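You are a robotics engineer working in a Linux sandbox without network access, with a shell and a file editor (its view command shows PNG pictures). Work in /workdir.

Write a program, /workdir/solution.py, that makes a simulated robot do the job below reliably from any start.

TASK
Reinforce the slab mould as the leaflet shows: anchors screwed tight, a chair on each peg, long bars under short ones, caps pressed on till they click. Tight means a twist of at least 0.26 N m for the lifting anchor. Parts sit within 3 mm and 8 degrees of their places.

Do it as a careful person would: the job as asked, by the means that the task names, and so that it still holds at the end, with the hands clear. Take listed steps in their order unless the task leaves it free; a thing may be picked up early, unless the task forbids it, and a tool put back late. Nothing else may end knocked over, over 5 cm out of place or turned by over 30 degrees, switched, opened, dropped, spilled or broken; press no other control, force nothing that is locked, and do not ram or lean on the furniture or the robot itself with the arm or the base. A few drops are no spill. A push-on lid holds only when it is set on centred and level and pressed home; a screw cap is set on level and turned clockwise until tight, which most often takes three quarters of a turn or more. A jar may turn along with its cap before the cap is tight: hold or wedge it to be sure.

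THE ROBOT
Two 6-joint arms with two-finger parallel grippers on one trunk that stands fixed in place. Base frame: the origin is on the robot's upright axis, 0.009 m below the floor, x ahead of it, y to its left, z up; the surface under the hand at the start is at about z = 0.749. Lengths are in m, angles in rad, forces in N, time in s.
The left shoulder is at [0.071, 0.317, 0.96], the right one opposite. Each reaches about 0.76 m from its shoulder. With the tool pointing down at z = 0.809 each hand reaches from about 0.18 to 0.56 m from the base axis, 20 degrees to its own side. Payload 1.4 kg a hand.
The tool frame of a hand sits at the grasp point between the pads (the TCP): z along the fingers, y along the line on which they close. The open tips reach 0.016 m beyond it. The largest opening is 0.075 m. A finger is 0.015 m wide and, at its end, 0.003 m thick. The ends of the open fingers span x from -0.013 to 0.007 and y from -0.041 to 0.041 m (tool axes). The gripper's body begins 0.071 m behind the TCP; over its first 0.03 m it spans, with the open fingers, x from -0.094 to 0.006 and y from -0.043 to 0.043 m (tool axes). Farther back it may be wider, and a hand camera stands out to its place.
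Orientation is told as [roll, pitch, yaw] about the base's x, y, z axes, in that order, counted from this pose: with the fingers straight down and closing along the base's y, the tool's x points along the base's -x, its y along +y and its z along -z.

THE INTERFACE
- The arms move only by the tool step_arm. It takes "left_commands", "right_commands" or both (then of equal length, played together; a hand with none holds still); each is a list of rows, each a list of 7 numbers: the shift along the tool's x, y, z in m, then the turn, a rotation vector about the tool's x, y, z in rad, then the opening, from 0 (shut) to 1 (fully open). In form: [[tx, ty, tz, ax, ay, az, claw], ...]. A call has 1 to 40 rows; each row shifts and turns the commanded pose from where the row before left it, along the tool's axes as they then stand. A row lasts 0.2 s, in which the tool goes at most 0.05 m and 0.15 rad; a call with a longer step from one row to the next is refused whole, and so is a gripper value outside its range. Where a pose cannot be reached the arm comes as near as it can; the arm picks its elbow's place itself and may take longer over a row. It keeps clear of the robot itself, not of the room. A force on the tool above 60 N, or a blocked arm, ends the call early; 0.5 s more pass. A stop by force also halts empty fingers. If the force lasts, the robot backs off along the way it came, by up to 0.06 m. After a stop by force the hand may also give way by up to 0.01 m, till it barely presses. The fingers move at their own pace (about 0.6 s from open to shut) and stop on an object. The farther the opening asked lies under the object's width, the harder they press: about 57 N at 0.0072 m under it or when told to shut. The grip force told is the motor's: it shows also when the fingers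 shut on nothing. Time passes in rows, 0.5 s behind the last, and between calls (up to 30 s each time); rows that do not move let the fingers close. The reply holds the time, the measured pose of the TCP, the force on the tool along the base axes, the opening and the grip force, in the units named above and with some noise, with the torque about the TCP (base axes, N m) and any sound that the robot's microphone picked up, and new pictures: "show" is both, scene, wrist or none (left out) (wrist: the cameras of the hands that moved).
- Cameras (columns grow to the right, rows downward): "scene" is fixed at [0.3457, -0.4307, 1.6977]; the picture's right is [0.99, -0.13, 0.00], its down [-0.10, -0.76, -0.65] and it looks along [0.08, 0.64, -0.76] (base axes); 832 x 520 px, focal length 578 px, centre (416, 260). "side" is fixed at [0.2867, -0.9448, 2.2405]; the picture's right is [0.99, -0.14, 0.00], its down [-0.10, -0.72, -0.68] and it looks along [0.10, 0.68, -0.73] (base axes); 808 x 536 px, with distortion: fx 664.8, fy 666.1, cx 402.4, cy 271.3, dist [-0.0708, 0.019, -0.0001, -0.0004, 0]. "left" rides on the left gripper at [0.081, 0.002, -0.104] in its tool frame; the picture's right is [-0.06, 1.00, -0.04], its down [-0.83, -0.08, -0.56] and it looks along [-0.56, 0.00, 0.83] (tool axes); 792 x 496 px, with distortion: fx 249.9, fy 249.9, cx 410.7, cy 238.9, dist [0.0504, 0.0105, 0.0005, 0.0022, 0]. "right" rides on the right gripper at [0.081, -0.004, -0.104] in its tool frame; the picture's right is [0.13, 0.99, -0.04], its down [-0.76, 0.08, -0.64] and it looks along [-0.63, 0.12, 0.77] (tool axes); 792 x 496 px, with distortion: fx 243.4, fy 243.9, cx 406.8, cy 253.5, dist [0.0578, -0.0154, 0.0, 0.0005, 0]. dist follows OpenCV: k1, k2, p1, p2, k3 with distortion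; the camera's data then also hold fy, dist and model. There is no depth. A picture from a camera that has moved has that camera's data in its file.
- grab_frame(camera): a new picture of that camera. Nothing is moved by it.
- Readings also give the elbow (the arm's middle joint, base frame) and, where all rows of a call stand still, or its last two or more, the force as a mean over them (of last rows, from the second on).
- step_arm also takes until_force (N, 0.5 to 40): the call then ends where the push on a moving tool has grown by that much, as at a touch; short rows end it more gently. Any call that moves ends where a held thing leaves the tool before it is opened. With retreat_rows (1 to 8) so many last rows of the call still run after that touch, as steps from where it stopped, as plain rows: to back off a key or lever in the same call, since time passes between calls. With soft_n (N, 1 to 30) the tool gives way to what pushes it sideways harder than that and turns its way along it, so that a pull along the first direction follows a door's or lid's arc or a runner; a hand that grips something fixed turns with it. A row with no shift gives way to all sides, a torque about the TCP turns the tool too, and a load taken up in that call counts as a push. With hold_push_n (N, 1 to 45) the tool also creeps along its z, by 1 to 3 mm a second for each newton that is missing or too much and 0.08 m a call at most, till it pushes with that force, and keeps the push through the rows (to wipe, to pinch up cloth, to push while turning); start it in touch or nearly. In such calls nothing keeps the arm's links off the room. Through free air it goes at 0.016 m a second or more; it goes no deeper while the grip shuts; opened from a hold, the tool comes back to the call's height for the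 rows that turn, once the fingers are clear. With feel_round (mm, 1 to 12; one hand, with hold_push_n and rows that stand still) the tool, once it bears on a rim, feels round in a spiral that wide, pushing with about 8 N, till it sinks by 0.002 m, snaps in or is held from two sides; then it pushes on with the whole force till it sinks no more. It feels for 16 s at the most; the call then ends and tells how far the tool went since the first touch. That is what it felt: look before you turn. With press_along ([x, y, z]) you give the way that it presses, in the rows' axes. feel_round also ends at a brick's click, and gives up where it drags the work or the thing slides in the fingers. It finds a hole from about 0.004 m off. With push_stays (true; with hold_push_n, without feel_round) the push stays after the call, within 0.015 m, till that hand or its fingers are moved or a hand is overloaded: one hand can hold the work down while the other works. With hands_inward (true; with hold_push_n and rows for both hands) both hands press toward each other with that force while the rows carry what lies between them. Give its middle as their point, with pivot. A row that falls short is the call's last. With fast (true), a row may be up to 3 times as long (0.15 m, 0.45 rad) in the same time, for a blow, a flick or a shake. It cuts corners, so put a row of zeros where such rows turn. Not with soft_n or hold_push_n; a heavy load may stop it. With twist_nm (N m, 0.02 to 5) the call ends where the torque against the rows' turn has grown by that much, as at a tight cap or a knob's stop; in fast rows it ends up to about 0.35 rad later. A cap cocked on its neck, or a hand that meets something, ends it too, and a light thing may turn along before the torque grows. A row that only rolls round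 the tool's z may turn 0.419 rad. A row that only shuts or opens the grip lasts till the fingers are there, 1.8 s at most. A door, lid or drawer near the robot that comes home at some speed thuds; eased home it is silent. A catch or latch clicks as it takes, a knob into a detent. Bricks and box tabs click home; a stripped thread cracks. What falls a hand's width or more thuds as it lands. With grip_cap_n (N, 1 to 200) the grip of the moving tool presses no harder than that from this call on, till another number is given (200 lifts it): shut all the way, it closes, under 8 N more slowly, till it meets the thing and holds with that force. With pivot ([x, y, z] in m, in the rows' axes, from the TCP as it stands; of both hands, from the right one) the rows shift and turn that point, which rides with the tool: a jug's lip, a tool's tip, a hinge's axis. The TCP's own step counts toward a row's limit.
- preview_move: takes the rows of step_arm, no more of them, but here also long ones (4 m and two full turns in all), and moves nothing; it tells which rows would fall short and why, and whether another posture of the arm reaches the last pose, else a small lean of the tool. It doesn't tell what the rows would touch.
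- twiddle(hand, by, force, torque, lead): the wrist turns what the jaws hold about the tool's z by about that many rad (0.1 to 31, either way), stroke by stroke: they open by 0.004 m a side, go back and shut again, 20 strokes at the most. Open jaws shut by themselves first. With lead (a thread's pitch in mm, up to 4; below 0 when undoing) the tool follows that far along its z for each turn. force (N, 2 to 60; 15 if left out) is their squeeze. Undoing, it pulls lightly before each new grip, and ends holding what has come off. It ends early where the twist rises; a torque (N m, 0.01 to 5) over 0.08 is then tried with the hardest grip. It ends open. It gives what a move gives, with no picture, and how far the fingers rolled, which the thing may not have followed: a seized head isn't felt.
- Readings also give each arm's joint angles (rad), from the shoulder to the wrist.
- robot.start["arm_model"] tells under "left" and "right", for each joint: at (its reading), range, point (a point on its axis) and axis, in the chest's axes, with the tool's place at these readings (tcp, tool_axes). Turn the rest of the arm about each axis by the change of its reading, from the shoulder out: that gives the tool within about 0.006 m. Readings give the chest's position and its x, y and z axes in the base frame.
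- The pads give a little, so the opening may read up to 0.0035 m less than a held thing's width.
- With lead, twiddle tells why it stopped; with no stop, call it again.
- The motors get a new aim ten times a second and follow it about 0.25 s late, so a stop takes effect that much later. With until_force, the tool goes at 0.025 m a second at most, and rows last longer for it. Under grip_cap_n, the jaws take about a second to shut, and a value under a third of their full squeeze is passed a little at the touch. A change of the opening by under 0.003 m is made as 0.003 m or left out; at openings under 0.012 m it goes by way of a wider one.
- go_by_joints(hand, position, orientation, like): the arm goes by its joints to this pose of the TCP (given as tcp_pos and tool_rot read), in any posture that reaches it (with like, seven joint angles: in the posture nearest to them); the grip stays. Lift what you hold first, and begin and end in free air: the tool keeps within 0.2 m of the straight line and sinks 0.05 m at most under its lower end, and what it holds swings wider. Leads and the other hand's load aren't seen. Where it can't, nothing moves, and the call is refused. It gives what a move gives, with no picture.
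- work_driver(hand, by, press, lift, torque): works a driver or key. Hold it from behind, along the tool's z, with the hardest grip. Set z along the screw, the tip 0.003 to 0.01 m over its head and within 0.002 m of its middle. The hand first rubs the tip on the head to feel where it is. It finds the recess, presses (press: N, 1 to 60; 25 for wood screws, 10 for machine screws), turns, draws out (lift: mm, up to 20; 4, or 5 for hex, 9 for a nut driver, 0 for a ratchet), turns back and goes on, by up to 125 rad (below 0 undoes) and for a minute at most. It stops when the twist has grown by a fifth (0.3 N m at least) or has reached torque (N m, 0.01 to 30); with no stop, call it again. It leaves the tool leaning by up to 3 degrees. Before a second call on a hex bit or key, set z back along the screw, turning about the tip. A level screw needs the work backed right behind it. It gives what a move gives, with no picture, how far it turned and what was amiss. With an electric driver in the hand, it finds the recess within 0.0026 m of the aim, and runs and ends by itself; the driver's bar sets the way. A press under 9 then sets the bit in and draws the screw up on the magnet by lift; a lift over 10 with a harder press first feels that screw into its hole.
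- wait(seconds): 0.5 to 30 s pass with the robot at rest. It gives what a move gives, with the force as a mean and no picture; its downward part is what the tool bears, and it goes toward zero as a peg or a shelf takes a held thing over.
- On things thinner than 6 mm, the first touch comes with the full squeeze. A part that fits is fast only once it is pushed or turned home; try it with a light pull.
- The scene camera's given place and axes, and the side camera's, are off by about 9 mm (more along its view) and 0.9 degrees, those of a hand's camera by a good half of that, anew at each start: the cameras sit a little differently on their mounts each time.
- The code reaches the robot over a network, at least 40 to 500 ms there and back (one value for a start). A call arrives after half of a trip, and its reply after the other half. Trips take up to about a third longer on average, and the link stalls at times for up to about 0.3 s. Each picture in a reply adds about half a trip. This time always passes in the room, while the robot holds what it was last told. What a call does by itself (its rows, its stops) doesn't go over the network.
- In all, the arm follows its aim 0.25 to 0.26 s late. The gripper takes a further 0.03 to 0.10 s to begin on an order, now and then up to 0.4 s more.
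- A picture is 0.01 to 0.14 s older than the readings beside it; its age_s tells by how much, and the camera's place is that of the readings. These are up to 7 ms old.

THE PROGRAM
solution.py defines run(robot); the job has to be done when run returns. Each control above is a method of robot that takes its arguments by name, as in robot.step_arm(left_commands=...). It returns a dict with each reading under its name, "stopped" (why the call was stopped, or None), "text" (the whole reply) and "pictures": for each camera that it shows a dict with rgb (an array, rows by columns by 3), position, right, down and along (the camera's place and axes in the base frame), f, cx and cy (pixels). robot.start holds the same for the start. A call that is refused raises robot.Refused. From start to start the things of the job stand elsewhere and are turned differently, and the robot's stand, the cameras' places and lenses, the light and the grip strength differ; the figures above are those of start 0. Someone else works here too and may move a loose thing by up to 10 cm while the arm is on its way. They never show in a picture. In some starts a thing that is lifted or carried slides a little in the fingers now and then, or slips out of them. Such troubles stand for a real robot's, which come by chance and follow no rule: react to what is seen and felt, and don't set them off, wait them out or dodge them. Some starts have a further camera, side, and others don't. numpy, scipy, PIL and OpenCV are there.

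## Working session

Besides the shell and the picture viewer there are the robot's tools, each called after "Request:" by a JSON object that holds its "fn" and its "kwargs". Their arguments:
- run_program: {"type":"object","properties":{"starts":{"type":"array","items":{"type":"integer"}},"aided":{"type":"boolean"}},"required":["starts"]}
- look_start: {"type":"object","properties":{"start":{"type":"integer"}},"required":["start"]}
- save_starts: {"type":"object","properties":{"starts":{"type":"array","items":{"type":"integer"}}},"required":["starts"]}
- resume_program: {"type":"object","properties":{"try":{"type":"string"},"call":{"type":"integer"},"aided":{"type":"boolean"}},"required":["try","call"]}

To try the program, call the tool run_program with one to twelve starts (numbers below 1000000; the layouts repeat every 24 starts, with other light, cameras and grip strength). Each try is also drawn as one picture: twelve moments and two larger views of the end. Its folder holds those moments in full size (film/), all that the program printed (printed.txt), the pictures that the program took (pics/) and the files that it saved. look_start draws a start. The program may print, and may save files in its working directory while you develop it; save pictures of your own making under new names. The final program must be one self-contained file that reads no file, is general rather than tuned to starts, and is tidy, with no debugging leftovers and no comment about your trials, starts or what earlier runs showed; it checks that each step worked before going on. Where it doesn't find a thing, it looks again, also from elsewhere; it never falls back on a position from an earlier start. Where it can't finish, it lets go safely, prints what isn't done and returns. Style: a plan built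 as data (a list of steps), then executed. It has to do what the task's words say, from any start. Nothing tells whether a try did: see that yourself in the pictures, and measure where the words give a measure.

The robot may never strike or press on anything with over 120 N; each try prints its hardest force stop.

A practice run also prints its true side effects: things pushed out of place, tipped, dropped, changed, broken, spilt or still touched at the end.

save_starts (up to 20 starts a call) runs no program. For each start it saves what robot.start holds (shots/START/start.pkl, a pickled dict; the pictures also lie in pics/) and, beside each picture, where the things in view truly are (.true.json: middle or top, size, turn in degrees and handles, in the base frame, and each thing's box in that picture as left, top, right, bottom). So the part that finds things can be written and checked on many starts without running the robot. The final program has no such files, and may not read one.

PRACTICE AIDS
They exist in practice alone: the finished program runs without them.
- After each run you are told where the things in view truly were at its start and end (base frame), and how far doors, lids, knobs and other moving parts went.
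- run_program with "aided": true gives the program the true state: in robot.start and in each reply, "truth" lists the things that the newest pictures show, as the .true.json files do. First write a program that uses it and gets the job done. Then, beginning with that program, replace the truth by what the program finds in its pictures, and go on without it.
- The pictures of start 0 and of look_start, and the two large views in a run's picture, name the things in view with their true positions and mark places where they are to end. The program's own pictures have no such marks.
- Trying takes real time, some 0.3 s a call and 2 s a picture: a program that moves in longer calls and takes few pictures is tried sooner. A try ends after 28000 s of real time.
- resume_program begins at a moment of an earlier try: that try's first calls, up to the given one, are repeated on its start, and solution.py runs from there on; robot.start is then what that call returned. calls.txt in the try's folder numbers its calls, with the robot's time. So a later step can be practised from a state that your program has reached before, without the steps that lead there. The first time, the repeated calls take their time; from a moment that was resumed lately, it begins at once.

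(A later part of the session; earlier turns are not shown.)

```bash
cd /workdir && ls && ls runs | tail -20 && wc -l src/* && cat build.sh && cat n2.sh
```

```text
__pycache__
build.sh
cal
dev
final_047.py
last.sh
n.sh
n2.sh
old
pics
runs
shots
solution.py
src
start0
v
044_start403
044_start404
045_start402
046_start402
047_start405
047_start406
047_start407
047_start408
047_start409
047_start410
047_start411
048_start411
049_start403
050_start412
050_start413
050_start414
050_start415
050_start416
050_start417
050_start418
   118 src/s1_geometry.py
   206 src/s2_arms.py
   147 src/s3_view.py
   206 src/s4_calibration.py
   205 src/s5_things.py
   244 src/s6_finding.py
   154 src/s7_moving.py
   361 src/s8a_planning.py
   437 src/s8b_hands.py
   305 src/s9_job.py
    55 src/z_debug.py
  2438 total
#!/bin/bash
# build.sh [final] | [resume RUN CALL [UNTIL]] | [until N] | [extra files]
cd /workdir; cat src/s[0-9]*.py > dev/sol.py
if [ "$1" = final ]; then grep -v "# DEBUG" dev/sol.py > solution.py
else cat dev/sol.py src/z_debug.py > solution.py
  if [ "$1" = resume ]; then printf "_G.update(resume='/workdir/runs/%s/state_%04d.pkl', until=%s)\n" $2 $3 ${4:-99} >> solution.py
  elif [ "$1" = until ]; then echo "_G['until']=$2" >> solution.py
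  elif [ -n "$1" ]; then cat $@ >> solution.py; fi
fi
printf "\ndef note(*a): pass\ndef show(*a): pass\n" >> dev/sol.py; python3 -m py_compile solution.py
#!/bin/bash
# n2.sh RUN FROM TO [extra exclude regex]
awk -v a=$2 -v b=$3 '($1>=a && $1<=b)' runs/$1/notes.txt | grep -vE "register|^[0-9]+ end |twist${4:+|$4}" | cut -c1-${W:-125}
```

```bash
cd /workdir && cat src/s9_job.py
```

```text
# ---------------------------------------------------------------------------- the job

@dataclass(eq=False)
class Step:
    """One part and its place: nominal millimetres from the middle of the mould's floor, and its turn."""
    kind: Kind
    place: np.ndarray
    turned: np.ndarray = field(default_factory=lambda: np.eye(4))

    def __str__(self):
        return f"{self.kind.name} at {self.place[0]:.0f}, {self.place[1]:.0f} mm"


PLAN = ([Step(ANCHOR, stud + 28.2 * UP) for stud in STUDS]
        + [Step(CHAIR, peg + 23.4 * UP) for peg in PEGS]
        + [Step(LONG_BAR, np.array([x, 0, 25.4]), turn(0, PI / 2) @ turn(2, PI / 2)) for x in (60, -60)]
        + [Step(SHORT_BAR, np.array([0, y, 35.4]), turn(1, PI / 2)) for y in (-110, 0, 110)]
        + [Step(CAP, peg + 48 * UP) for peg in PEGS])
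ATTEMPTS = 60
DEAREST_WAY = 10


def bench_cells(bench):
    cells = bench.dropped(plane_cells(bench.ground @ shift(0.05), (0.3, 0.55), 0.02).reshape(-1, 3)) + 0.012 * UP
    return cells[(bench.clearance(shift(*cells.T), np.zeros((1, 4))) > 0.01) & (cells[:, 0] > 0.1)]


def survey(rig, postures):
    """Calibrate the arms and find the mould. Returns the bench and the views that were taken."""
    for arm in rig.arms:
        rig.command(arm, arm.motors)
        arm.opening = FULL_GAP
    views = [view for joints in postures for view in rig.play({arm: [joints] for arm in rig.arms}, look=True)[1]]
    calibration = Calibration(rig.arms, views)
    rig.play({arm: [PARKED[arm.name]] for arm in rig.arms})
    points = calibration.solve()
    bench = Bench(calibration.views, points)
    mover, cells = Mover(rig, bench), bench_cells(bench)
    for arm in rig.arms:
        views = []
        for peg in PEGS[[1, 2, 4, 5]]:
            around = apply(bench.mould.pose, (ring(50, 0)[::3] + peg * 0.6) * bench.size)
            views.append(mover.look_at(around, arms=[arm], unlike=views[-1:]))
            calibration.add(views[-1])
    for _ in range(8):
        calibration.add(mover.look_at(cells, need=unseen(bench, calibration.views, cells)))
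    points = calibration.solve()
    return Bench(calibration.views, points), calibration.views


def unseen(bench, views, cells):
    """How much each cell still needs to be looked at."""
    return np.exp(-3 * sum(bench.worth(view, view.pose[None], cells)[0] ** 2 for view in views))


def sits(part, pose):
    """Whether a part is at a pose, with some allowance for what the cameras miss."""
    off = misfit(part, pose)
    return norm(off[:2]) < 0.002 and abs(off[2]) < 0.0023 and norm(off[3:]) < 0.1


def is_set_on(part, goal):
    """Whether a part stands on its seat, or has gone part of the way home from there."""
    start = shift(z=PROUD[part.kind] * part.size) @ goal
    off = misfit(part, start)
    engaged = PROUD[part.kind] and off[2] > 0 and norm(off[:2]) < 0.004 and norm(off[3:]) < 0.12
    return engaged or sits(part, start)


class Worker(Hands):
    """Carries out the steps of the plan and checks each one."""

    def __init__(self, rig, bench):
        super().__init__(rig, bench)
        self.chosen = self.last_seen = None
        self.done, self.jostled = {}, False
        self.seatings = dict.fromkeys(PLAN, 0)

    @property
    def to_do(self):
        return [step for step in PLAN if step not in self.done]

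    def search(self, kinds, views, around=None):
        """Look, from more and more places, till parts of some kinds are found."""
        cells = bench_cells(self.bench)
        for count in range(14):
            doubtful = []
            if len(views) >= 3:
                kinds, doubtful = find_parts(self.bench, views, kinds)
                note("search", [k.name for k in kinds], [(d.kind.name, round(float(d.match), 2)) for d in doubtful[:3]])  # DEBUG
            if not kinds:
                return
            doubtful = [part for part in doubtful if part.kind in kinds and part.match > 0.35]
            if doubtful and count % 2 == 0:
                views.append(self.look_at(doubtful[0].solid.corners[::4], unlike=views[-2:]))
            else:
                away = 0 if around is None else norm((cells - around)[:, :2], axis=1) / (0.1 + 0.04 * count)
                need = np.exp(-away ** 2) * unseen(self.bench, views, cells)
                views.append(self.look_at(cells, need=need, unlike=views[-1:]))

    def measure(self, part, pose, view):
        """See how a part sits. One view will do for a small part that it shows clearly at the pose it should have."""
        seen = self.sight(view, part, 4) if part.kind in (CHAIR, CAP) else None
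        if seen and seen.match > 0.6 and seen.seen > 100 and sits(seen, pose):
            part.move(seen.pose)
        else:
            self.inspect(part, [view])

    def fetch(self, touch):
        """Pick a part up, or slide it and see where it has got to."""
        part = self.chosen = touch.part
        if not touch.drag.any():
            self.pick_up(touch)
        else:
            (self.shove if touch.stick else self.drag)(touch)
            self.bench.parts.remove(part)
            self.search([part.kind], [], part.middle)

    def rescue(self, parts):
        """Get at one of some parts that lie badly, or first at a neighbour that is in the way."""
        touch = cheapest(map(self.planner.last_resort, parts))
        if touch.cost > 6:
            others = [part for part in self.bench.loose if part not in parts and part.kind not in BARS
                      and norm(part.middle - touch.part.middle) < 0.13]
            touch = cheapest([touch, *map(self.planner.last_resort, others)])
        note("ASIDE" if touch.part not in parts else "ODD" if not touch.drag.any() else "SHOVE" if touch.stick else "PUSH", touch.cost, touch.arm.name, touch.part.middle, touch.arm.joints_for(touch.tool), touch.drag)  # DEBUG
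        if touch.cost == np.inf:
            self.inspect(touch.part)
            raise Trouble(f"no way was found to get at the {touch.part.kind.name}")
        self.jostled |= touch.drag.any()
        self.fetch(touch)

    def advance(self, parts, step):
        """Take one of some parts a leg nearer to a step's goal."""
        goal = self.goal_of(step)
        leg = self.planner.next_leg(parts, goal)
        note("LEG", (leg.grasp.arm if leg.grasp else self.rig.carrier).name, leg.cost, leg.target is goal, leg.grasp and leg.grasp.part.middle, leg.target[:3, 3])  # DEBUG
        if leg.grasp and (leg.cost > DEAREST_WAY or leg.grasp.cost > 3):
            self.rescue(parts)
            return
        if leg.grasp:
            self.fetch(leg.grasp)
        elif leg.cost > DEAREST_WAY:
            leg = self.planner.put_away(self.rig.carrier)
            note("AWAY", leg.cost, leg.target[:3, 2:].T)  # DEBUG
        arm, part = self.rig.carrier, self.rig.carrier.held
        if leg.target is not goal:
            self.set_down(arm, leg.target)
            return
        target = self.carry(arm, shift(z=PROUD[part.kind] * part.size) @ goal, exact=True)
        self.seat(arm, target)
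        self.seatings[step] += 1
        part.move(target)
        if part.kind is ANCHOR:
            self.fasten(part, step)
        else:
            self.let_go(arm)
            self.measure(part, target, self.register(self.lift(arm)))

    def fasten(self, part, step):
        """Screw or press a part that is set on its seat."""
        goal = self.goal_of(step)
        if part.kind is ANCHOR:
            self.screw(part, goal)
            arm = self.rig.carrier
            self.let_go(arm)
            self.inspect(part, [self.register(self.lift(arm))])
        elif part.kind is CAP:
            if not self.rig.clicked:
                self.press(part)
            if not self.rig.clicked:
                self.inspect(part)
                if part.middle[2] - goal[2, 3] > PROUD[CAP] * part.size / 2 or not is_set_on(part, goal):
                    raise Trouble("the cap has not gone home")
            self.rig.clicked = False
            part.move(goal)
        self.accept(part, step)

    def is_centred(self, part, step):
        """Whether a bar, which nothing guides along its length, is near enough to its place not to be laid anew."""
        along = misfit(part, self.goal_of(step))[:3] @ part.axis
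        return part.kind not in BARS or abs(along) < (0.9 + 0.2 * self.seatings[step]) * MM

    def accept(self, part, step):
        """Count a step as done if its part sits as it should."""
        note("SITS", part.kind.name, -misfit(part, self.goal_of(step)).reshape(2, 3) @ self.bench.ground[:3, :3] * 1e3)  # DEBUG
        if sits(part, self.goal_of(step)) and self.is_centred(part, step):
            self.bench.fixed.append(part)
            self.done[step] = part

    def recover(self, trouble):
        """Draw the hands back after a mishap, and look for a part that has gone astray."""
        lost = trouble.part if isinstance(trouble, Lost) else None
        if lost:
            self.bench.parts.remove(lost)
            self.last_seen = lost.middle
        for arm in self.rig.arms:
            if lost and arm.held is lost:
                arm.held, self.last_seen = None, arm.tool[:3, 3]
            if self.bench.clearance(arm.tool[None], self.balls(arm), arm.held)[0] < 0.01:
                self.lift(arm, look=False)
            self.jostled |= norm(arm.tool[:3, 3] - self.bench.mould.middle) < 0.2
        if lost:
            self.search([lost.kind], [], self.last_seen)

    def review(self):
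        """See whether the chairs and bars that nothing lies on have been knocked; if so, take their steps up anew."""
        for step, part in reversed(list(self.done.items())):
            above = [self.done[later] for later in PLAN[PLAN.index(step) + 1:] if later in self.done]
            points = part_balls(part, part.pose)[:, :3]
            if part.kind in (CHAIR, *BARS) and all(other.solid.distance(points).min() > 0.012 for other in above):
                self.bench.fixed.remove(self.done.pop(step))
                self.measure(part, self.goal_of(step), self.register(self.look_at(part.solid.corners[::6])))
                self.accept(part, step)
        self.jostled = False

    def goal_of(self, step):
        """The pose that a step's part is to have. A cap goes where its chair has been seen to stand."""
        goal = self.bench.mould.pose @ shift(*step.place * self.bench.size) @ step.turned
        if step.kind is CAP:
            chair = min((part for part in self.bench.fixed if part.kind is CHAIR),
                        key=lambda part: norm(part.middle - goal[:3, 3]))
            goal[:2, 3] = (goal[:2, 3] + chair.middle[:2]) / 2
        return goal

    def attempt(self, step):
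        """Do the next thing that a step needs. Returns whether it is done, or an earlier step has to come first."""
        if step is not self.to_do[0]:
            return True
        kind, goal, arm = step.kind, self.goal_of(step), self.rig.carrier
        loose = [part for part in self.bench.loose if part.kind is kind]
        nearby = [part for part in loose if norm((part.middle - goal[:3, 3])[:2]) < 0.045]
        shaft = part_balls(Thing(kind, goal, self.bench.size), goal)[:, :3] + np.arange(8)[:, None, None] * 0.01 * UP
        strays = [part for part in self.bench.loose
                  if part.kind is not kind and part.solid.distance(shaft).min() < 0.005]
        if arm and arm.held.kind is kind:
            self.advance([arm.held], step)
        elif arm:
            self.set_down(arm, self.planner.put_away(arm).target)
        elif self.jostled:
            self.review()
        elif strays:
            self.rescue(strays)
        elif nearby and is_set_on(nearby[0], goal) and self.is_centred(nearby[0], step):
            self.fasten(nearby[0], step)
        elif loose:
            self.advance(nearby or [part for part in loose if part is self.chosen] or loose, step)
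        else:
            self.search([kind], [], self.last_seen)
        return step in self.done

    def withdraw(self):
        """Put down whatever is held and take both hands out of the way."""
        if self.rig.carrier:
            self.set_down(self.rig.carrier, self.planner.put_away(self.rig.carrier).target)
        self.park(self.rig.arms)
        return True

    def persist(self, action, attempts):
        """Repeat an action till it tells of success, making good what goes wrong on the way."""
        trouble = None
        for _ in range(attempts):
            try:
                if trouble:
                    pending, trouble = trouble, None
                    self.recover(pending)
                if action():
                    return
            except MISHAPS as mishap:
                note("TROUBLE", mishap, "" if isinstance(mishap, Trouble) else ("CRASH", [(f.name, f.lineno) for f in __import__("traceback").extract_tb(mishap.__traceback__)]))  # DEBUG
                trouble = mishap
        raise trouble or Trouble("the part does not come to sit in its place")

    def do(self, step):
        self.persist(lambda: self.attempt(step), ATTEMPTS)


def prepare(rig, swings=(0, 0.15, -0.15)):
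    """Find the bench and its parts. If that fails, look again with the arms swung aside."""
    try:
        bench, views = survey(rig, SURVEY + swings[0] * np.eye(6)[0])
    except MISHAPS:
        if len(swings) == 1:
            raise
        return prepare(rig, swings[1:])
    worker = Worker(rig, bench)
    worker.search([step.kind for step in PLAN], list(views))
    return worker


def run(robot):
    try:
        worker = prepare(Rig(robot))
    except MISHAPS as mishap:
        print(f"Nothing is done: {mishap}.")
        return
    try:
        while worker.to_do:
            worker.do(worker.to_do[0])
    except MISHAPS as mishap:
        print(f"Stopped: {mishap}. Not done: {'; '.join(map(str, worker.to_do))}.")
    try:
        worker.persist(worker.withdraw, 4)
    except MISHAPS as mishap:
        print(f"The hands are not clear: {mishap}.")
```

```bash
cd /workdir && cat src/s8b_hands.py
```

```text
# ---------------------------------------------------------------------------- handling parts

ENTRY = {ANCHOR: 2, CHAIR: 8, CAP: 5, LONG_BAR: 26, SHORT_BAR: 16}
PROUD = {ANCHOR: 7, CHAIR: 0, CAP: 3.4, LONG_BAR: 0, SHORT_BAR: 0}
THREAD_PITCH, TIGHT_TORQUE = 1.75, 0.5
CAP_FORCE, GREATEST_LAG = 49, 0.2
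LEAST_RISE = 0.02
NUDGE = np.array([[4, 16, 0], [12, 11, 0], [4, 0, 0]]) * MM
WIGGLES = [side * angle * joint for angle in (0.12, 0.2, 0.3, 0.3) for joint in np.eye(6)[3:] for side in (1, -1)]


def misfit(thing, pose):
    """The step from a thing to the nearest twin of a pose."""
    twins = pose @ thing.kind.twins
    step = difference(thing.pose, twins[np.argmax((twins[:, :3, :3] * thing.pose[:3, :3]).sum((1, 2)))])
    if thing.kind is not CHAIR:
        step[3:] -= thing.axis * (step[3:] @ thing.axis)
    return step


def pinched(hold):
    """The pose into which closing pads push a part: its axis midway between them, and in line if it nearly was."""
    axis = hold[:3, 2]
    flat = unit(axis * [1, abs(axis[1]) > 0.15, 1])
    contact = hold[:3, 3] + axis * ((0.008 * UP - hold[:3, 3]) @ axis)
    return nudged(shift(*contact * [1, 0, 1]), np.r_[0, 0, 0, np.cross(axis, flat)]) @ shift(*-contact) @ hold


def ends_met(bar, sights):
    """A bar slid along its axis till its ends lie where its grey gives way to the background.

    The more obliquely an end is seen, the shorter it looks and the less it counts.
    """
    radius, _, half = bar.solid.half
    offsets, slide, total = np.arange(-48, 49) / 4 * MM, np.zeros(3), 0.05
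    for (view, mask), way in itertools.product(sights, (bar.axis, -bar.axis)):
        towards = unit(view.eye - bar.middle - half * way)
        slope, side = towards @ way, unit(np.cross(way, towards))
        rim = bar.middle + half * way + np.sign(slope) * radius * np.cross(way, side)
        pixels = view.project(rim + np.outer(np.arange(-2, 3) * MM, side)[:, None] + np.outer(offsets, way))
        if sample(mask, pixels[:, 20:-20], False).all() and -0.75 < slope < 0.45:
            (miss,), (rise,) = edge_offsets(tint(view.colour(pixels).mean(0), 0, 2)[None], offsets, np.positive)
            weight = (rise > 0.08) / (0.4 + 2 * abs(slope)) ** 2
            note("end", np.sign(way.sum()), slope, rise, (miss + 0.003 * max(-slope, 1.5 * slope)) * 1e3 * np.sign(way.sum()))  # DEBUG
            slide, total = slide + weight * (miss + 0.003 * max(-slope, 1.5 * slope)) * way, total + weight
    return replace(bar, pose=shift(*slide / total) @ bar.pose)


def looseness(view):
    """How many times less exact than usual the camera's pose is, which grows as the elbow straightens."""
    return 1 + 5 * max(0.9 - view.joints[2], 0)


def about(point, angles):
    """Turns about the upright through a point."""
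    return shift(*point) @ turn(2, angles) @ shift(*-point)


class Eyes(Mover):
    """Measures parts on the bench, in the hand and in the mould."""

    def register(self, view):
        """Correct a view, and its arm while it stays near, by the mould's floor and the parts fixed on it."""
        bench, loose = self.bench, looseness(view)
        floor = view.cover([apply(bench.mould.pose, grid([-1, 1], [-1, 1], [0]) * [*INNER + 6, 0] * bench.size)])
        covered = grow(view.cover([solid.corners for solid in bench.solids()]), 4)
        marks = [(part, view, bench.unhidden(view, part, part)) for part in bench.fixed if part.kind not in BARS]
        marks.append((bench.mould, view, view.clear & floor & (1 - covered)))
        spread, spans = np.repeat([0.001, 0.002, 0], [3, 3, 1]) * loose, np.geomspace(3 + loose, 1.5, 5)
        seen = replace(bench.mould, pose=view.tool).fitted([], spread, np.eye(3), spans, marks)
        note("register", seen.match, seen.seen, difference(seen.pose, view.tool) * 1e3)  # DEBUG
        if seen.match > 0.45 and seen.seen > 200 and norm(view.tool[:3, 3] - bench.mould.middle) < 0.3:
            view.arm.drift = view.tool @ inv(seen.pose) @ view.arm.drift
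            view.place(np.zeros(6))
        return view

    def sight(self, view, part, span):
        """A resting part as one view shows it, sought within so many millimetres."""
        spread, axes = freedom(part, span * MM / 2, span / 100 * (part.kind is CHAIR or abs(part.axis[2]) < 0.9))
        spread[2], spread[4] = 0.0003 * looseness(view) ** 1.5, 0
        sights = [(view, self.bench.unhidden(view, part, part))]
        seen = max((part.fitted(sights, spread, axes, np.geomspace(first, 1.5, 6)) for first in (3, span)),
                   key=lambda fit: fit.match)
        for offset in ring(0.8 * span * MM, 0)[::4] if seen.match < 0.7 else []:
            fit = replace(part, pose=shift(*offset) @ part.pose).fitted(sights, spread, axes, np.geomspace(5, 1.5, 6))
            seen = fit if fit.match > seen.match + 0.05 else seen
        if part.kind in BARS:
            seen = ends_met(seen, sights)
        note("sight", part.kind.name, seen.match, seen.seen, difference(part.pose, seen.pose) * 1e3)  # DEBUG
        show(view, seen, sights[0][1])  # DEBUG
        return seen

    def inspect(self, part, views=()):
        """Measure a part's whole pose from three sides; a bar is looked at squarely, end by end."""
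        views, corners = list(views), part.solid.corners
        for end in np.split(corners, 2) if part.kind in BARS else []:
            views.append(self.register(self.look_at(end[::6], square_to=part.axis)))
        while len(views) < 3:
            views.append(self.register(self.look_at(corners[::6], unlike=views)))
        sights = [(view, self.bench.unhidden(view, part, part)) for view in views]
        spread = [0.004] * 3 + [0.06, 0.06, 0.15 * (part.kind is CHAIR), 0]
        seen = max((part.fitted(sights, spread, part.pose[:3, :3], np.geomspace(span, 1.5, 7)) for span in (4, 12)),
                   key=lambda fit: fit.match)
        if part.kind in BARS:
            seen = ends_met(seen, sights)
        note("inspect", part.kind.name, seen.match, seen.seen, difference(part.pose, seen.pose) * 1e3)  # DEBUG
        for view, mask in sights: show(view, seen, mask)  # DEBUG
        if seen.match < 0.42:
            raise Lost(part)
        part.move(seen.pose)

    def check_hold(self, view):
        """See how the held part lies in the fingers.

        The outline of a ribbed bar tells little of its depth and pitch, so these change only on strong evidence.
        """
        arm, part = view.arm, view.arm.held
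        part.move(view.tool @ arm.hold)
        sights = [(view, self.bench.unhidden(view, part, part))]
        closing = view.tool[:3, 1]
        axes = np.c_[np.cross(closing, part.axis), closing, part.axis]
        spin = 0.06 * (part.kind is CHAIR)
        give, enough, gain = (0.25, 0.3, 0.3) if part.kind in BARS else (1, 0.65, 0.08)
        seen = part.fitted(sights, [give * MM, 0.0007, MM, 0.015, 0.03 * give, spin, 0], axes, (4, 3, 2, 1.5, 1.5))
        for swing in sorted(np.arange(-6, 7) / 4, key=abs):
            if seen.match > (enough if swing else enough + 0.15):
                break
            guess = replace(part, pose=view.tool @ shift(z=0.008) @ turn(1, swing) @ shift(z=-0.008) @ arm.hold)
            fit = guess.fitted(sights, [0.005, 0.002, 0.005, 0.1, 0.2, 4 * spin, 0], axes, (9, 6, 4, 3, 2, 1.5, 1.5))
            seen = fit if fit.match > seen.match + gain + 0.1 * abs(swing) and fit.seen > 60 else seen
        note("hold", arm.gap * 1e3, seen.match, seen.seen, difference(arm.hold, inv(view.tool) @ seen.pose) * 1e3)  # DEBUG
        show(view, seen, sights[0][1])  # DEBUG
        if seen.match > 0.45 and seen.seen > 30:
            part.move(seen.pose)
            arm.hold = inv(view.tool) @ seen.pose


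class Hands(Eyes):
    """Picks parts up, seats them, screws and presses."""

    def __init__(self, rig, bench):
        super().__init__(rig, bench)
        self.planner = Planner(rig.arms, bench)

    def aim(self, arm, joints, last, push=0.0, way=-UP):
        """The command that brings soft joints from the last angles to new ones against their friction, and pushes."""
        force = push * way + UP * (WEIGHT[arm.held.kind] if arm.held else 0)
        give = force @ jacobian(joints, shift(z=0.012))[:3] / STIFFNESS
        return np.clip(joints + arm.bias + np.tanh((joints - last) / 0.002) * FRICTION + give, JOINT_LOW, JOINT_HIGH)

    def servo(self, arm, tool, push=0.0, look=False):
        """One step of bringing the tool exactly to a pose nearby."""
        joints = arm.joints_for(tool)
        if joint_room(joints) < -0.03:
            raise Trouble(f"the {arm.name} hand can't reach its pose")
        views = self.follow(arm, [self.aim(arm, joints, arm.links, push)], look=look)
        if not push:
            arm.bias = np.clip(arm.bias + 0.5 * (joints - arm.links), -BIAS_LIMIT, BIAS_LIMIT)
        note("servo", push, difference(tool, arm.tool) * 1e3, arm.force)  # DEBUG
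        if not push and norm((arm.tool - tool)[:3, 3]) > 0.018:
            raise Trouble(f"the {arm.name} hand has met something")
        return views[0] if look else None

    def settle(self, arm, tool, within, point=(0, 0, 0.01)):
        """Servo till a point in the tool's frame is near its place, above all sideways. Returns its miss."""
        for _ in range(5):
            self.servo(arm, tool)
            miss = apply(arm.tool, point) - apply(tool, point)
            if norm(miss * [1, 1, 0.4]) < within:
                break
        return miss

    def grip(self, arm, opening):
        """Move the fingers while the arm presses on nothing."""
        arm.opening = opening
        self.follow(arm, [self.aim(arm, arm.motors, arm.motors)], rest=2)

    def approach(self, touch):
        """Look at a part from just above and reach down to it. Returns the tool's pose for the part as seen."""
        arm, part, tool = touch.arm, touch.part, touch.tool
        on_part = inv(part.pose) @ tool
        self.planner.failed.append(tool)
        for hidden in (False, True):
            arm.opening = self.planner.opening(arm, part, tool) if touch.opening is None else touch.opening
            view = self.register(self.go(arm, arm.joints_for(raised(tool, HOVER)), look=True)[0])
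            seen = part if hidden else self.sight(view, part, 12)
            if hidden or seen.match > 0.5 and seen.seen > 70:
                break
            self.inspect(part)
        part.move(seen.pose)
        if norm((part.pose @ on_part - tool)[:3, 3]) > 0.004 * (1 + looseness(view)):
            self.planner.failed.pop()
            raise Trouble(f"the {part.kind.name} has moved")
        if self.bench.clearance((part.pose @ on_part)[None], self.balls(arm), part)[0] < -0.002:
            raise Trouble(f"the hand lacks room at the {part.kind.name}")
        for height in (0.045, 0.03, 0.016, 0.006):
            view = self.servo(arm, raised(part.pose @ on_part, height), look=height == 0.016 and arm.links[2] < 0.9)
            seen = view and self.sight(view, part, 6)
            if seen and seen.match > 0.6 and seen.seen > 70:
                part.move(seen.pose)
            if height == 0.016 and touch.cost > 1:
                self.settle(arm, raised(part.pose @ on_part, height), 0.001)
        return part.pose @ on_part

    def grasp(self, touch):
        if norm(self.settle(touch.arm, self.approach(touch), 0.0015)) > 0.004:
            raise Trouble(f"the fingers don't get round the {touch.part.kind.name}")
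        self.take(touch.arm, touch.part)
        self.planner.failed.pop()

    def pick_up(self, touch):
        """Grasp a part, lift it and see how it is held."""
        self.grasp(touch)
        arm, start = touch.arm, touch.arm.tool
        view = self.lift(arm)
        if arm.tool[2, 3] < start[2, 3] + LEAST_RISE and arm.force[2] < -8:
            view = self.wiggle_loose(arm, start)
        self.check_hold(view)

    def wiggle_loose(self, arm, start):
        """Work a part that sticks loose under a steady pull, or else let it go. Returns the view of it in the hand."""
        part, pulling = arm.held, self.aim(arm, arm.links, arm.links, push=-18)
        for wiggle in WIGGLES:
            self.follow(arm, [np.clip(pulling + wiggle, JOINT_LOW, JOINT_HIGH)])
            note("TUG", wiggle, arm.force, difference(start, arm.tool) * 1e3, arm.gap * 1e3)  # DEBUG
            if arm.tool[2, 3] > start[2, 3] + LEAST_RISE:
                return self.follow(arm, [pulling], look=True)[0]
        self.servo(arm, start)
        self.let_go(arm)
        self.planner.failed.append(start)
        raise Trouble(f"the {part.kind.name} is stuck")

    def drag(self, touch):
        """Slide a part over the bench with the fingertips pressed on its top."""
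        arm, part, tool = touch.arm, touch.part, self.approach(touch)
        push = 3.5 + WEIGHT[part.kind]
        self.settle(arm, raised(tool, 0.002), 0.0015)
        self.servo(arm, tool, push)
        joints = arm.joints_for(shift(*np.outer(touch.drag, np.linspace(0, 1, 8))) @ tool)
        joints = joints[joint_room(joints) > -0.03]
        way = 0.4 * unit(touch.drag) - UP
        self.follow(arm, [self.aim(arm, b, a, push, way) for a, b in zip([joints[0], *joints], joints)], pace=0.2)
        note("drag", touch.drag * 1e3, (arm.tool - tool)[:3, 3] * 1e3)  # DEBUG
        part.move(shift(*touch.drag) @ part.pose)
        self.grip(arm, 0)
        if arm.gap > 0.002:
            self.grip(arm, arm.gap + 0.005)
        self.lift(arm, look=False)

    def shove(self, touch):
        """Nudge a part along with the end of a bar, from the left and the right in turn, and put the bar back."""
        arm, upright = touch.arm, touch.tool @ inv(touch.stick.tool) @ touch.stick.part.pose
        self.planner.failed.append(touch.tool)
        self.pick_up(touch.stick)
        tool = upright @ inv(arm.hold)
        nudges = [NUDGE * [1, (-1) ** k, 1] + [ahead, 0, 0]
                  for k, ahead in enumerate(np.arange(0, norm(touch.drag), 0.004))]
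        steps = np.vstack([np.outer([0.05, 0.02, 0], UP), apply(turn(2, heading(touch.drag)), np.vstack(nudges))])
        joints = arm.joints_for(shift(*steps.T) @ tool)
        joints = joints[np.cumprod(joint_room(joints) > -0.03) > 0]
        self.go(arm, joints[0])
        self.follow(arm, [self.aim(arm, b, a) for a, b in zip(joints, joints[1:])], pace=0.2)
        note("shove", touch.drag * 1e3, (arm.tool - tool)[:3, 3] * 1e3, len(joints), len(steps))  # DEBUG
        touch.part.move(shift(*touch.drag) @ touch.part.pose)
        self.check_hold(self.lift(arm))
        self.set_down(arm, self.planner.put_away(arm).target)

    def take(self, arm, part):
        """Shut the fingers on the part that is between them."""
        opening = arm.opening
        self.grip(arm, 0)
        narrow, wide = WIDTHS[part.kind][0] * part.size, 2 * part.solid.half[0]
        note("take", arm.gap / part.size)  # DEBUG
        if not narrow - 0.004 < arm.gap < wide + 0.003:
            self.grip(arm, opening)
            raise Lost(part)
        arm.held, arm.hold = part, pinched(inv(arm.tool) @ part.pose)
        self.planner.origins.append(replace(part))

    def let_go(self, arm):
        self.rig.command(arm, self.aim(arm, arm.motors, arm.motors, WEIGHT[arm.held.kind] / 2))
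        part, arm.held = arm.held, None
        self.grip(arm, self.planner.opening(arm, part, arm.tool))

    def lift(self, arm, look=True):
        """Draw the hand straight up, as far as it goes. Returns the view from there."""
        joints = arm.joints_for(raised(arm.tool, np.array([0, 0.006, 0.018, 0.034, HOVER - 0.005])))
        joints = np.vstack([arm.links, joints[joint_room(joints) > -0.03]])
        arm.bias = np.zeros(6)
        views = self.follow(arm, [self.aim(arm, b, a) for a, b in zip(joints, joints[1:])] or [arm.motors], look=look)
        return views[0] if look else None

    def carry(self, arm, target, exact):
        """Bring the held part to just above a target. Returns the twin of it that the part is turned to."""
        part = arm.held
        sweeps = range(16, 3, -2) if exact and part.kind is ANCHOR else [0]
        cost, tool, _ = self.planner.best_sweep(arm, part, target, arm.hold[None], sweeps)
        if cost == np.inf:
            raise Trouble(f"the {part.kind.name} is held so that it can't be put there")
        target = tool @ arm.hold
        self.planner.failed.append(tool)
        view = self.go(arm, arm.joints_for(raised(tool, HOVER)), look=True)[0]
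        lowest = (ENTRY[part.kind] * exact + 7) * part.size
        for heights in ((OVERHEAD - 0.002, lowest + 0.008, lowest), ()):
            part.move(view.tool @ arm.hold)
            self.check_hold(self.register(view))
            if np.abs(difference(tool, target @ inv(arm.hold)) / np.repeat([0.005, 0.12], 3)).max() > 1:
                self.planner.failed.pop()
                raise Trouble(f"the {part.kind.name} has slid in the fingers")
            for height in heights:
                view = self.servo(arm, shift(z=height) @ target @ inv(arm.hold), look=height == lowest)
        self.planner.failed.pop()
        return target

    def seat(self, arm, target):
        """Lower the held part into its seat, trying beside it where it doesn't go in."""
        part = arm.held
        entry = ENTRY[part.kind] * part.size
        foot = apply(arm.hold, -UP * part.solid.half[2] * (part.kind not in BARS))
        for offset in np.vstack([np.zeros((2, 3)), ring(0.0016, 0)[[0, 12, 4, 16, 8, 20]]]):
            tool = shift(*offset) @ target @ inv(arm.hold)
            self.settle(arm, shift(z=entry + 0.003) @ tool, 0.0008, foot)
            self.servo(arm, shift(z=entry - 0.003) @ tool, push=0.5)
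            if part.kind in BARS:
                self.servo(arm, shift(z=0.006) @ tool)
                miss = self.settle(arm, shift(z=0.001) @ tool, 0.001, foot) - 0.004 * UP
            else:
                self.servo(arm, shift(z=-0.002) @ tool, push=3)
                miss = apply(arm.tool, foot) - apply(tool, foot)
            note("seat", miss * 1e3)  # DEBUG
            if miss[2] < (0.0007 if part.kind is CAP else 0.0025):
                return
        raise Trouble(f"the {part.kind.name} does not go into its seat")

    def set_down(self, arm, target):
        """Put the held part on the bench top or the mould's floor."""
        part, target = arm.held, self.carry(arm, target, exact=False)
        for height, push in ((0.002, 0.1), (-0.002, 1)):
            self.servo(arm, shift(z=height) @ target @ inv(arm.hold), push)
        part.move(target)
        self.let_go(arm)
        part.move(part.settled())
        self.lift(arm, look=False)

    def stroke(self, arm, anchor):
        """Turn the held anchor clockwise as far as the arm can. Returns the angle, and whether it is tight."""
        start, step = arm.tool, 0.05
        tools = about(anchor.middle, -step * np.arange(70)) @ start
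        free = self.planner.costs(arm, tools, self.planner.balls(arm, anchor), anchor) < 3
        tools = tools[:np.argmin(np.r_[[True] * 3, free[3:], False])]
        joints = arm.joints_for(tools[::2])
        path = [self.aim(arm, b, a, 3) for a, b in zip(joints, joints[1:])]

        def turned():
            return (heading(start[:3, 1]) - heading(arm.tool[:3, 1]) + 1) % (2 * PI) - 1

        stop, _ = self.rig.play({arm: path}, twist_nm=0.7 * TIGHT_TORQUE)
        for tool in tools[max(int(turned() / step), 0) + 1:][:12] if stop else []:
            self.servo(arm, tool, push=2)
            note("twist", turned(), arm.torque)  # DEBUG
            if arm.torque[2] > TIGHT_TORQUE:
                break
        note("stroke", len(path), turned(), arm.torque, arm.force, (arm.tool - tools[-1])[:3, 3] * 1e3, bool(stop))  # DEBUG
        return turned(), arm.torque[2] > TIGHT_TORQUE

    def comes_off(self, arm):
        """Whether the held part follows a light pull upward."""
        tool = arm.tool
        self.servo(arm, tool, push=-7)
        free = arm.tool[2, 3] - tool[2, 3] > 0.007
        note("pull", (arm.tool - tool)[:3, 3] * 1e3, arm.force)  # DEBUG
        if not free:
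            self.servo(arm, tool, push=2)
        return free

    def screw(self, anchor, goal):
        """Screw an anchor that stands on its stud down till it is tight, stroke by stroke."""
        holds, own = holds_of(anchor)
        holds, total = holds[(holds[:, 2, 2] < -0.8) & (own == 0)], 0.0
        while total < 2 * PI * (PROUD[ANCHOR] / THREAD_PITCH + 3):
            options = [(*self.planner.best_sweep(arm, anchor, anchor.pose, holds, range(16, 3, -2)), arm)
                       for arm in self.rig.arms if self.rig.carrier in (arm, None)]
            cost, tool, sweep, arm = min(options, key=lambda option: option[0])
            if cost == np.inf:
                raise Trouble("the anchor can't be reached for turning")
            if not arm.held:
                self.grasp(Touch(arm, anchor, tool, 0))
            elif total:
                self.let_go(arm)
                back = arm.joints_for(about(anchor.middle, np.arange(-sweep, 1) * 2 * PI / ANCHOR.spins) @ tool)
                self.follow(arm, back[np.argmin(norm(back - arm.links, axis=1)):], pace=1.5, fast=True)
                self.servo(arm, tool)
                self.take(arm, anchor)
            turned, tight = self.stroke(arm, anchor)
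            if total < 1 and self.comes_off(arm):
                self.planner.failed.append(tool)
                raise Trouble("the anchor's thread has not caught")
            total += max(turned, 0.5)
            proud = anchor.middle[2] - goal[2, 3] - THREAD_PITCH * anchor.size * turned / (2 * PI)
            anchor.move(shift(z=max(proud, 0)) @ goal)
            if tight:
                return
        raise Trouble("the anchor does not get tight")

    def press(self, cap):
        """Press a cap down with the shut fingertips, harder and harder till it clicks.

        The push leans a little toward the line from the wrist, which is the arm's softest joint.
        """
        top = cap.middle + UP * (cap.solid.half[2] - 0.002)
        azimuth, tilt = grid(np.arange(-6, 7) / 4, np.arange(0.08, 0.8, 0.03)).T
        options = []
        for arm in self.rig.arms:
            tools = (shift(*top) @ turn(2, heading(top - arm.base[:3, 3]) + azimuth) @ turn(1, PI - tilt)
                     @ shift(z=-FINGER[0, 2]))
            cost = self.planner.costs(arm, tools, hand_balls(arm, 0, 0), cap) + np.abs(azimuth) + 8 * np.abs(tilt - 0.2)
            options.append((cost.min(), arm, tools[cost.argmin()]))
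        cost, arm, tool = min(options, key=lambda option: option[0])
        if cost == np.inf:
            raise Trouble("the cap can't be reached for pressing")
        arm.opening = 0
        self.register(self.go(arm, arm.joints_for(raised(tool, 0.03)), look=True)[0])
        for height in (0.018, 0.009, 0.003):
            self.servo(arm, raised(tool, height))
        lean = unit(tool[:3, :3] @ (WRIST_TO_TCP + WRIST_LINK * UP)) * [1, 1, 0]
        way, joints, commands = lean * min(1, 0.28 / norm(lean)) - UP, arm.joints_for(tool), [arm.command]
        for push in range(3, 2 * CAP_FORCE, 6):
            commands.append(self.aim(arm, joints, arm.links, push, way))
            if self.rig.clicked or arm.force[2] > CAP_FORCE or (
                    norm((forward(commands[-1]) - forward(arm.motors))[:3, 3]) > GREATEST_LAG):
                break
            self.follow(arm, commands[-1:])
        note("press", self.rig.clicked, arm.force, norm((forward(arm.command) - forward(arm.motors))[:3, 3]))  # DEBUG
        self.follow(arm, commands[-2::-1])
        self.lift(arm, look=False)
```

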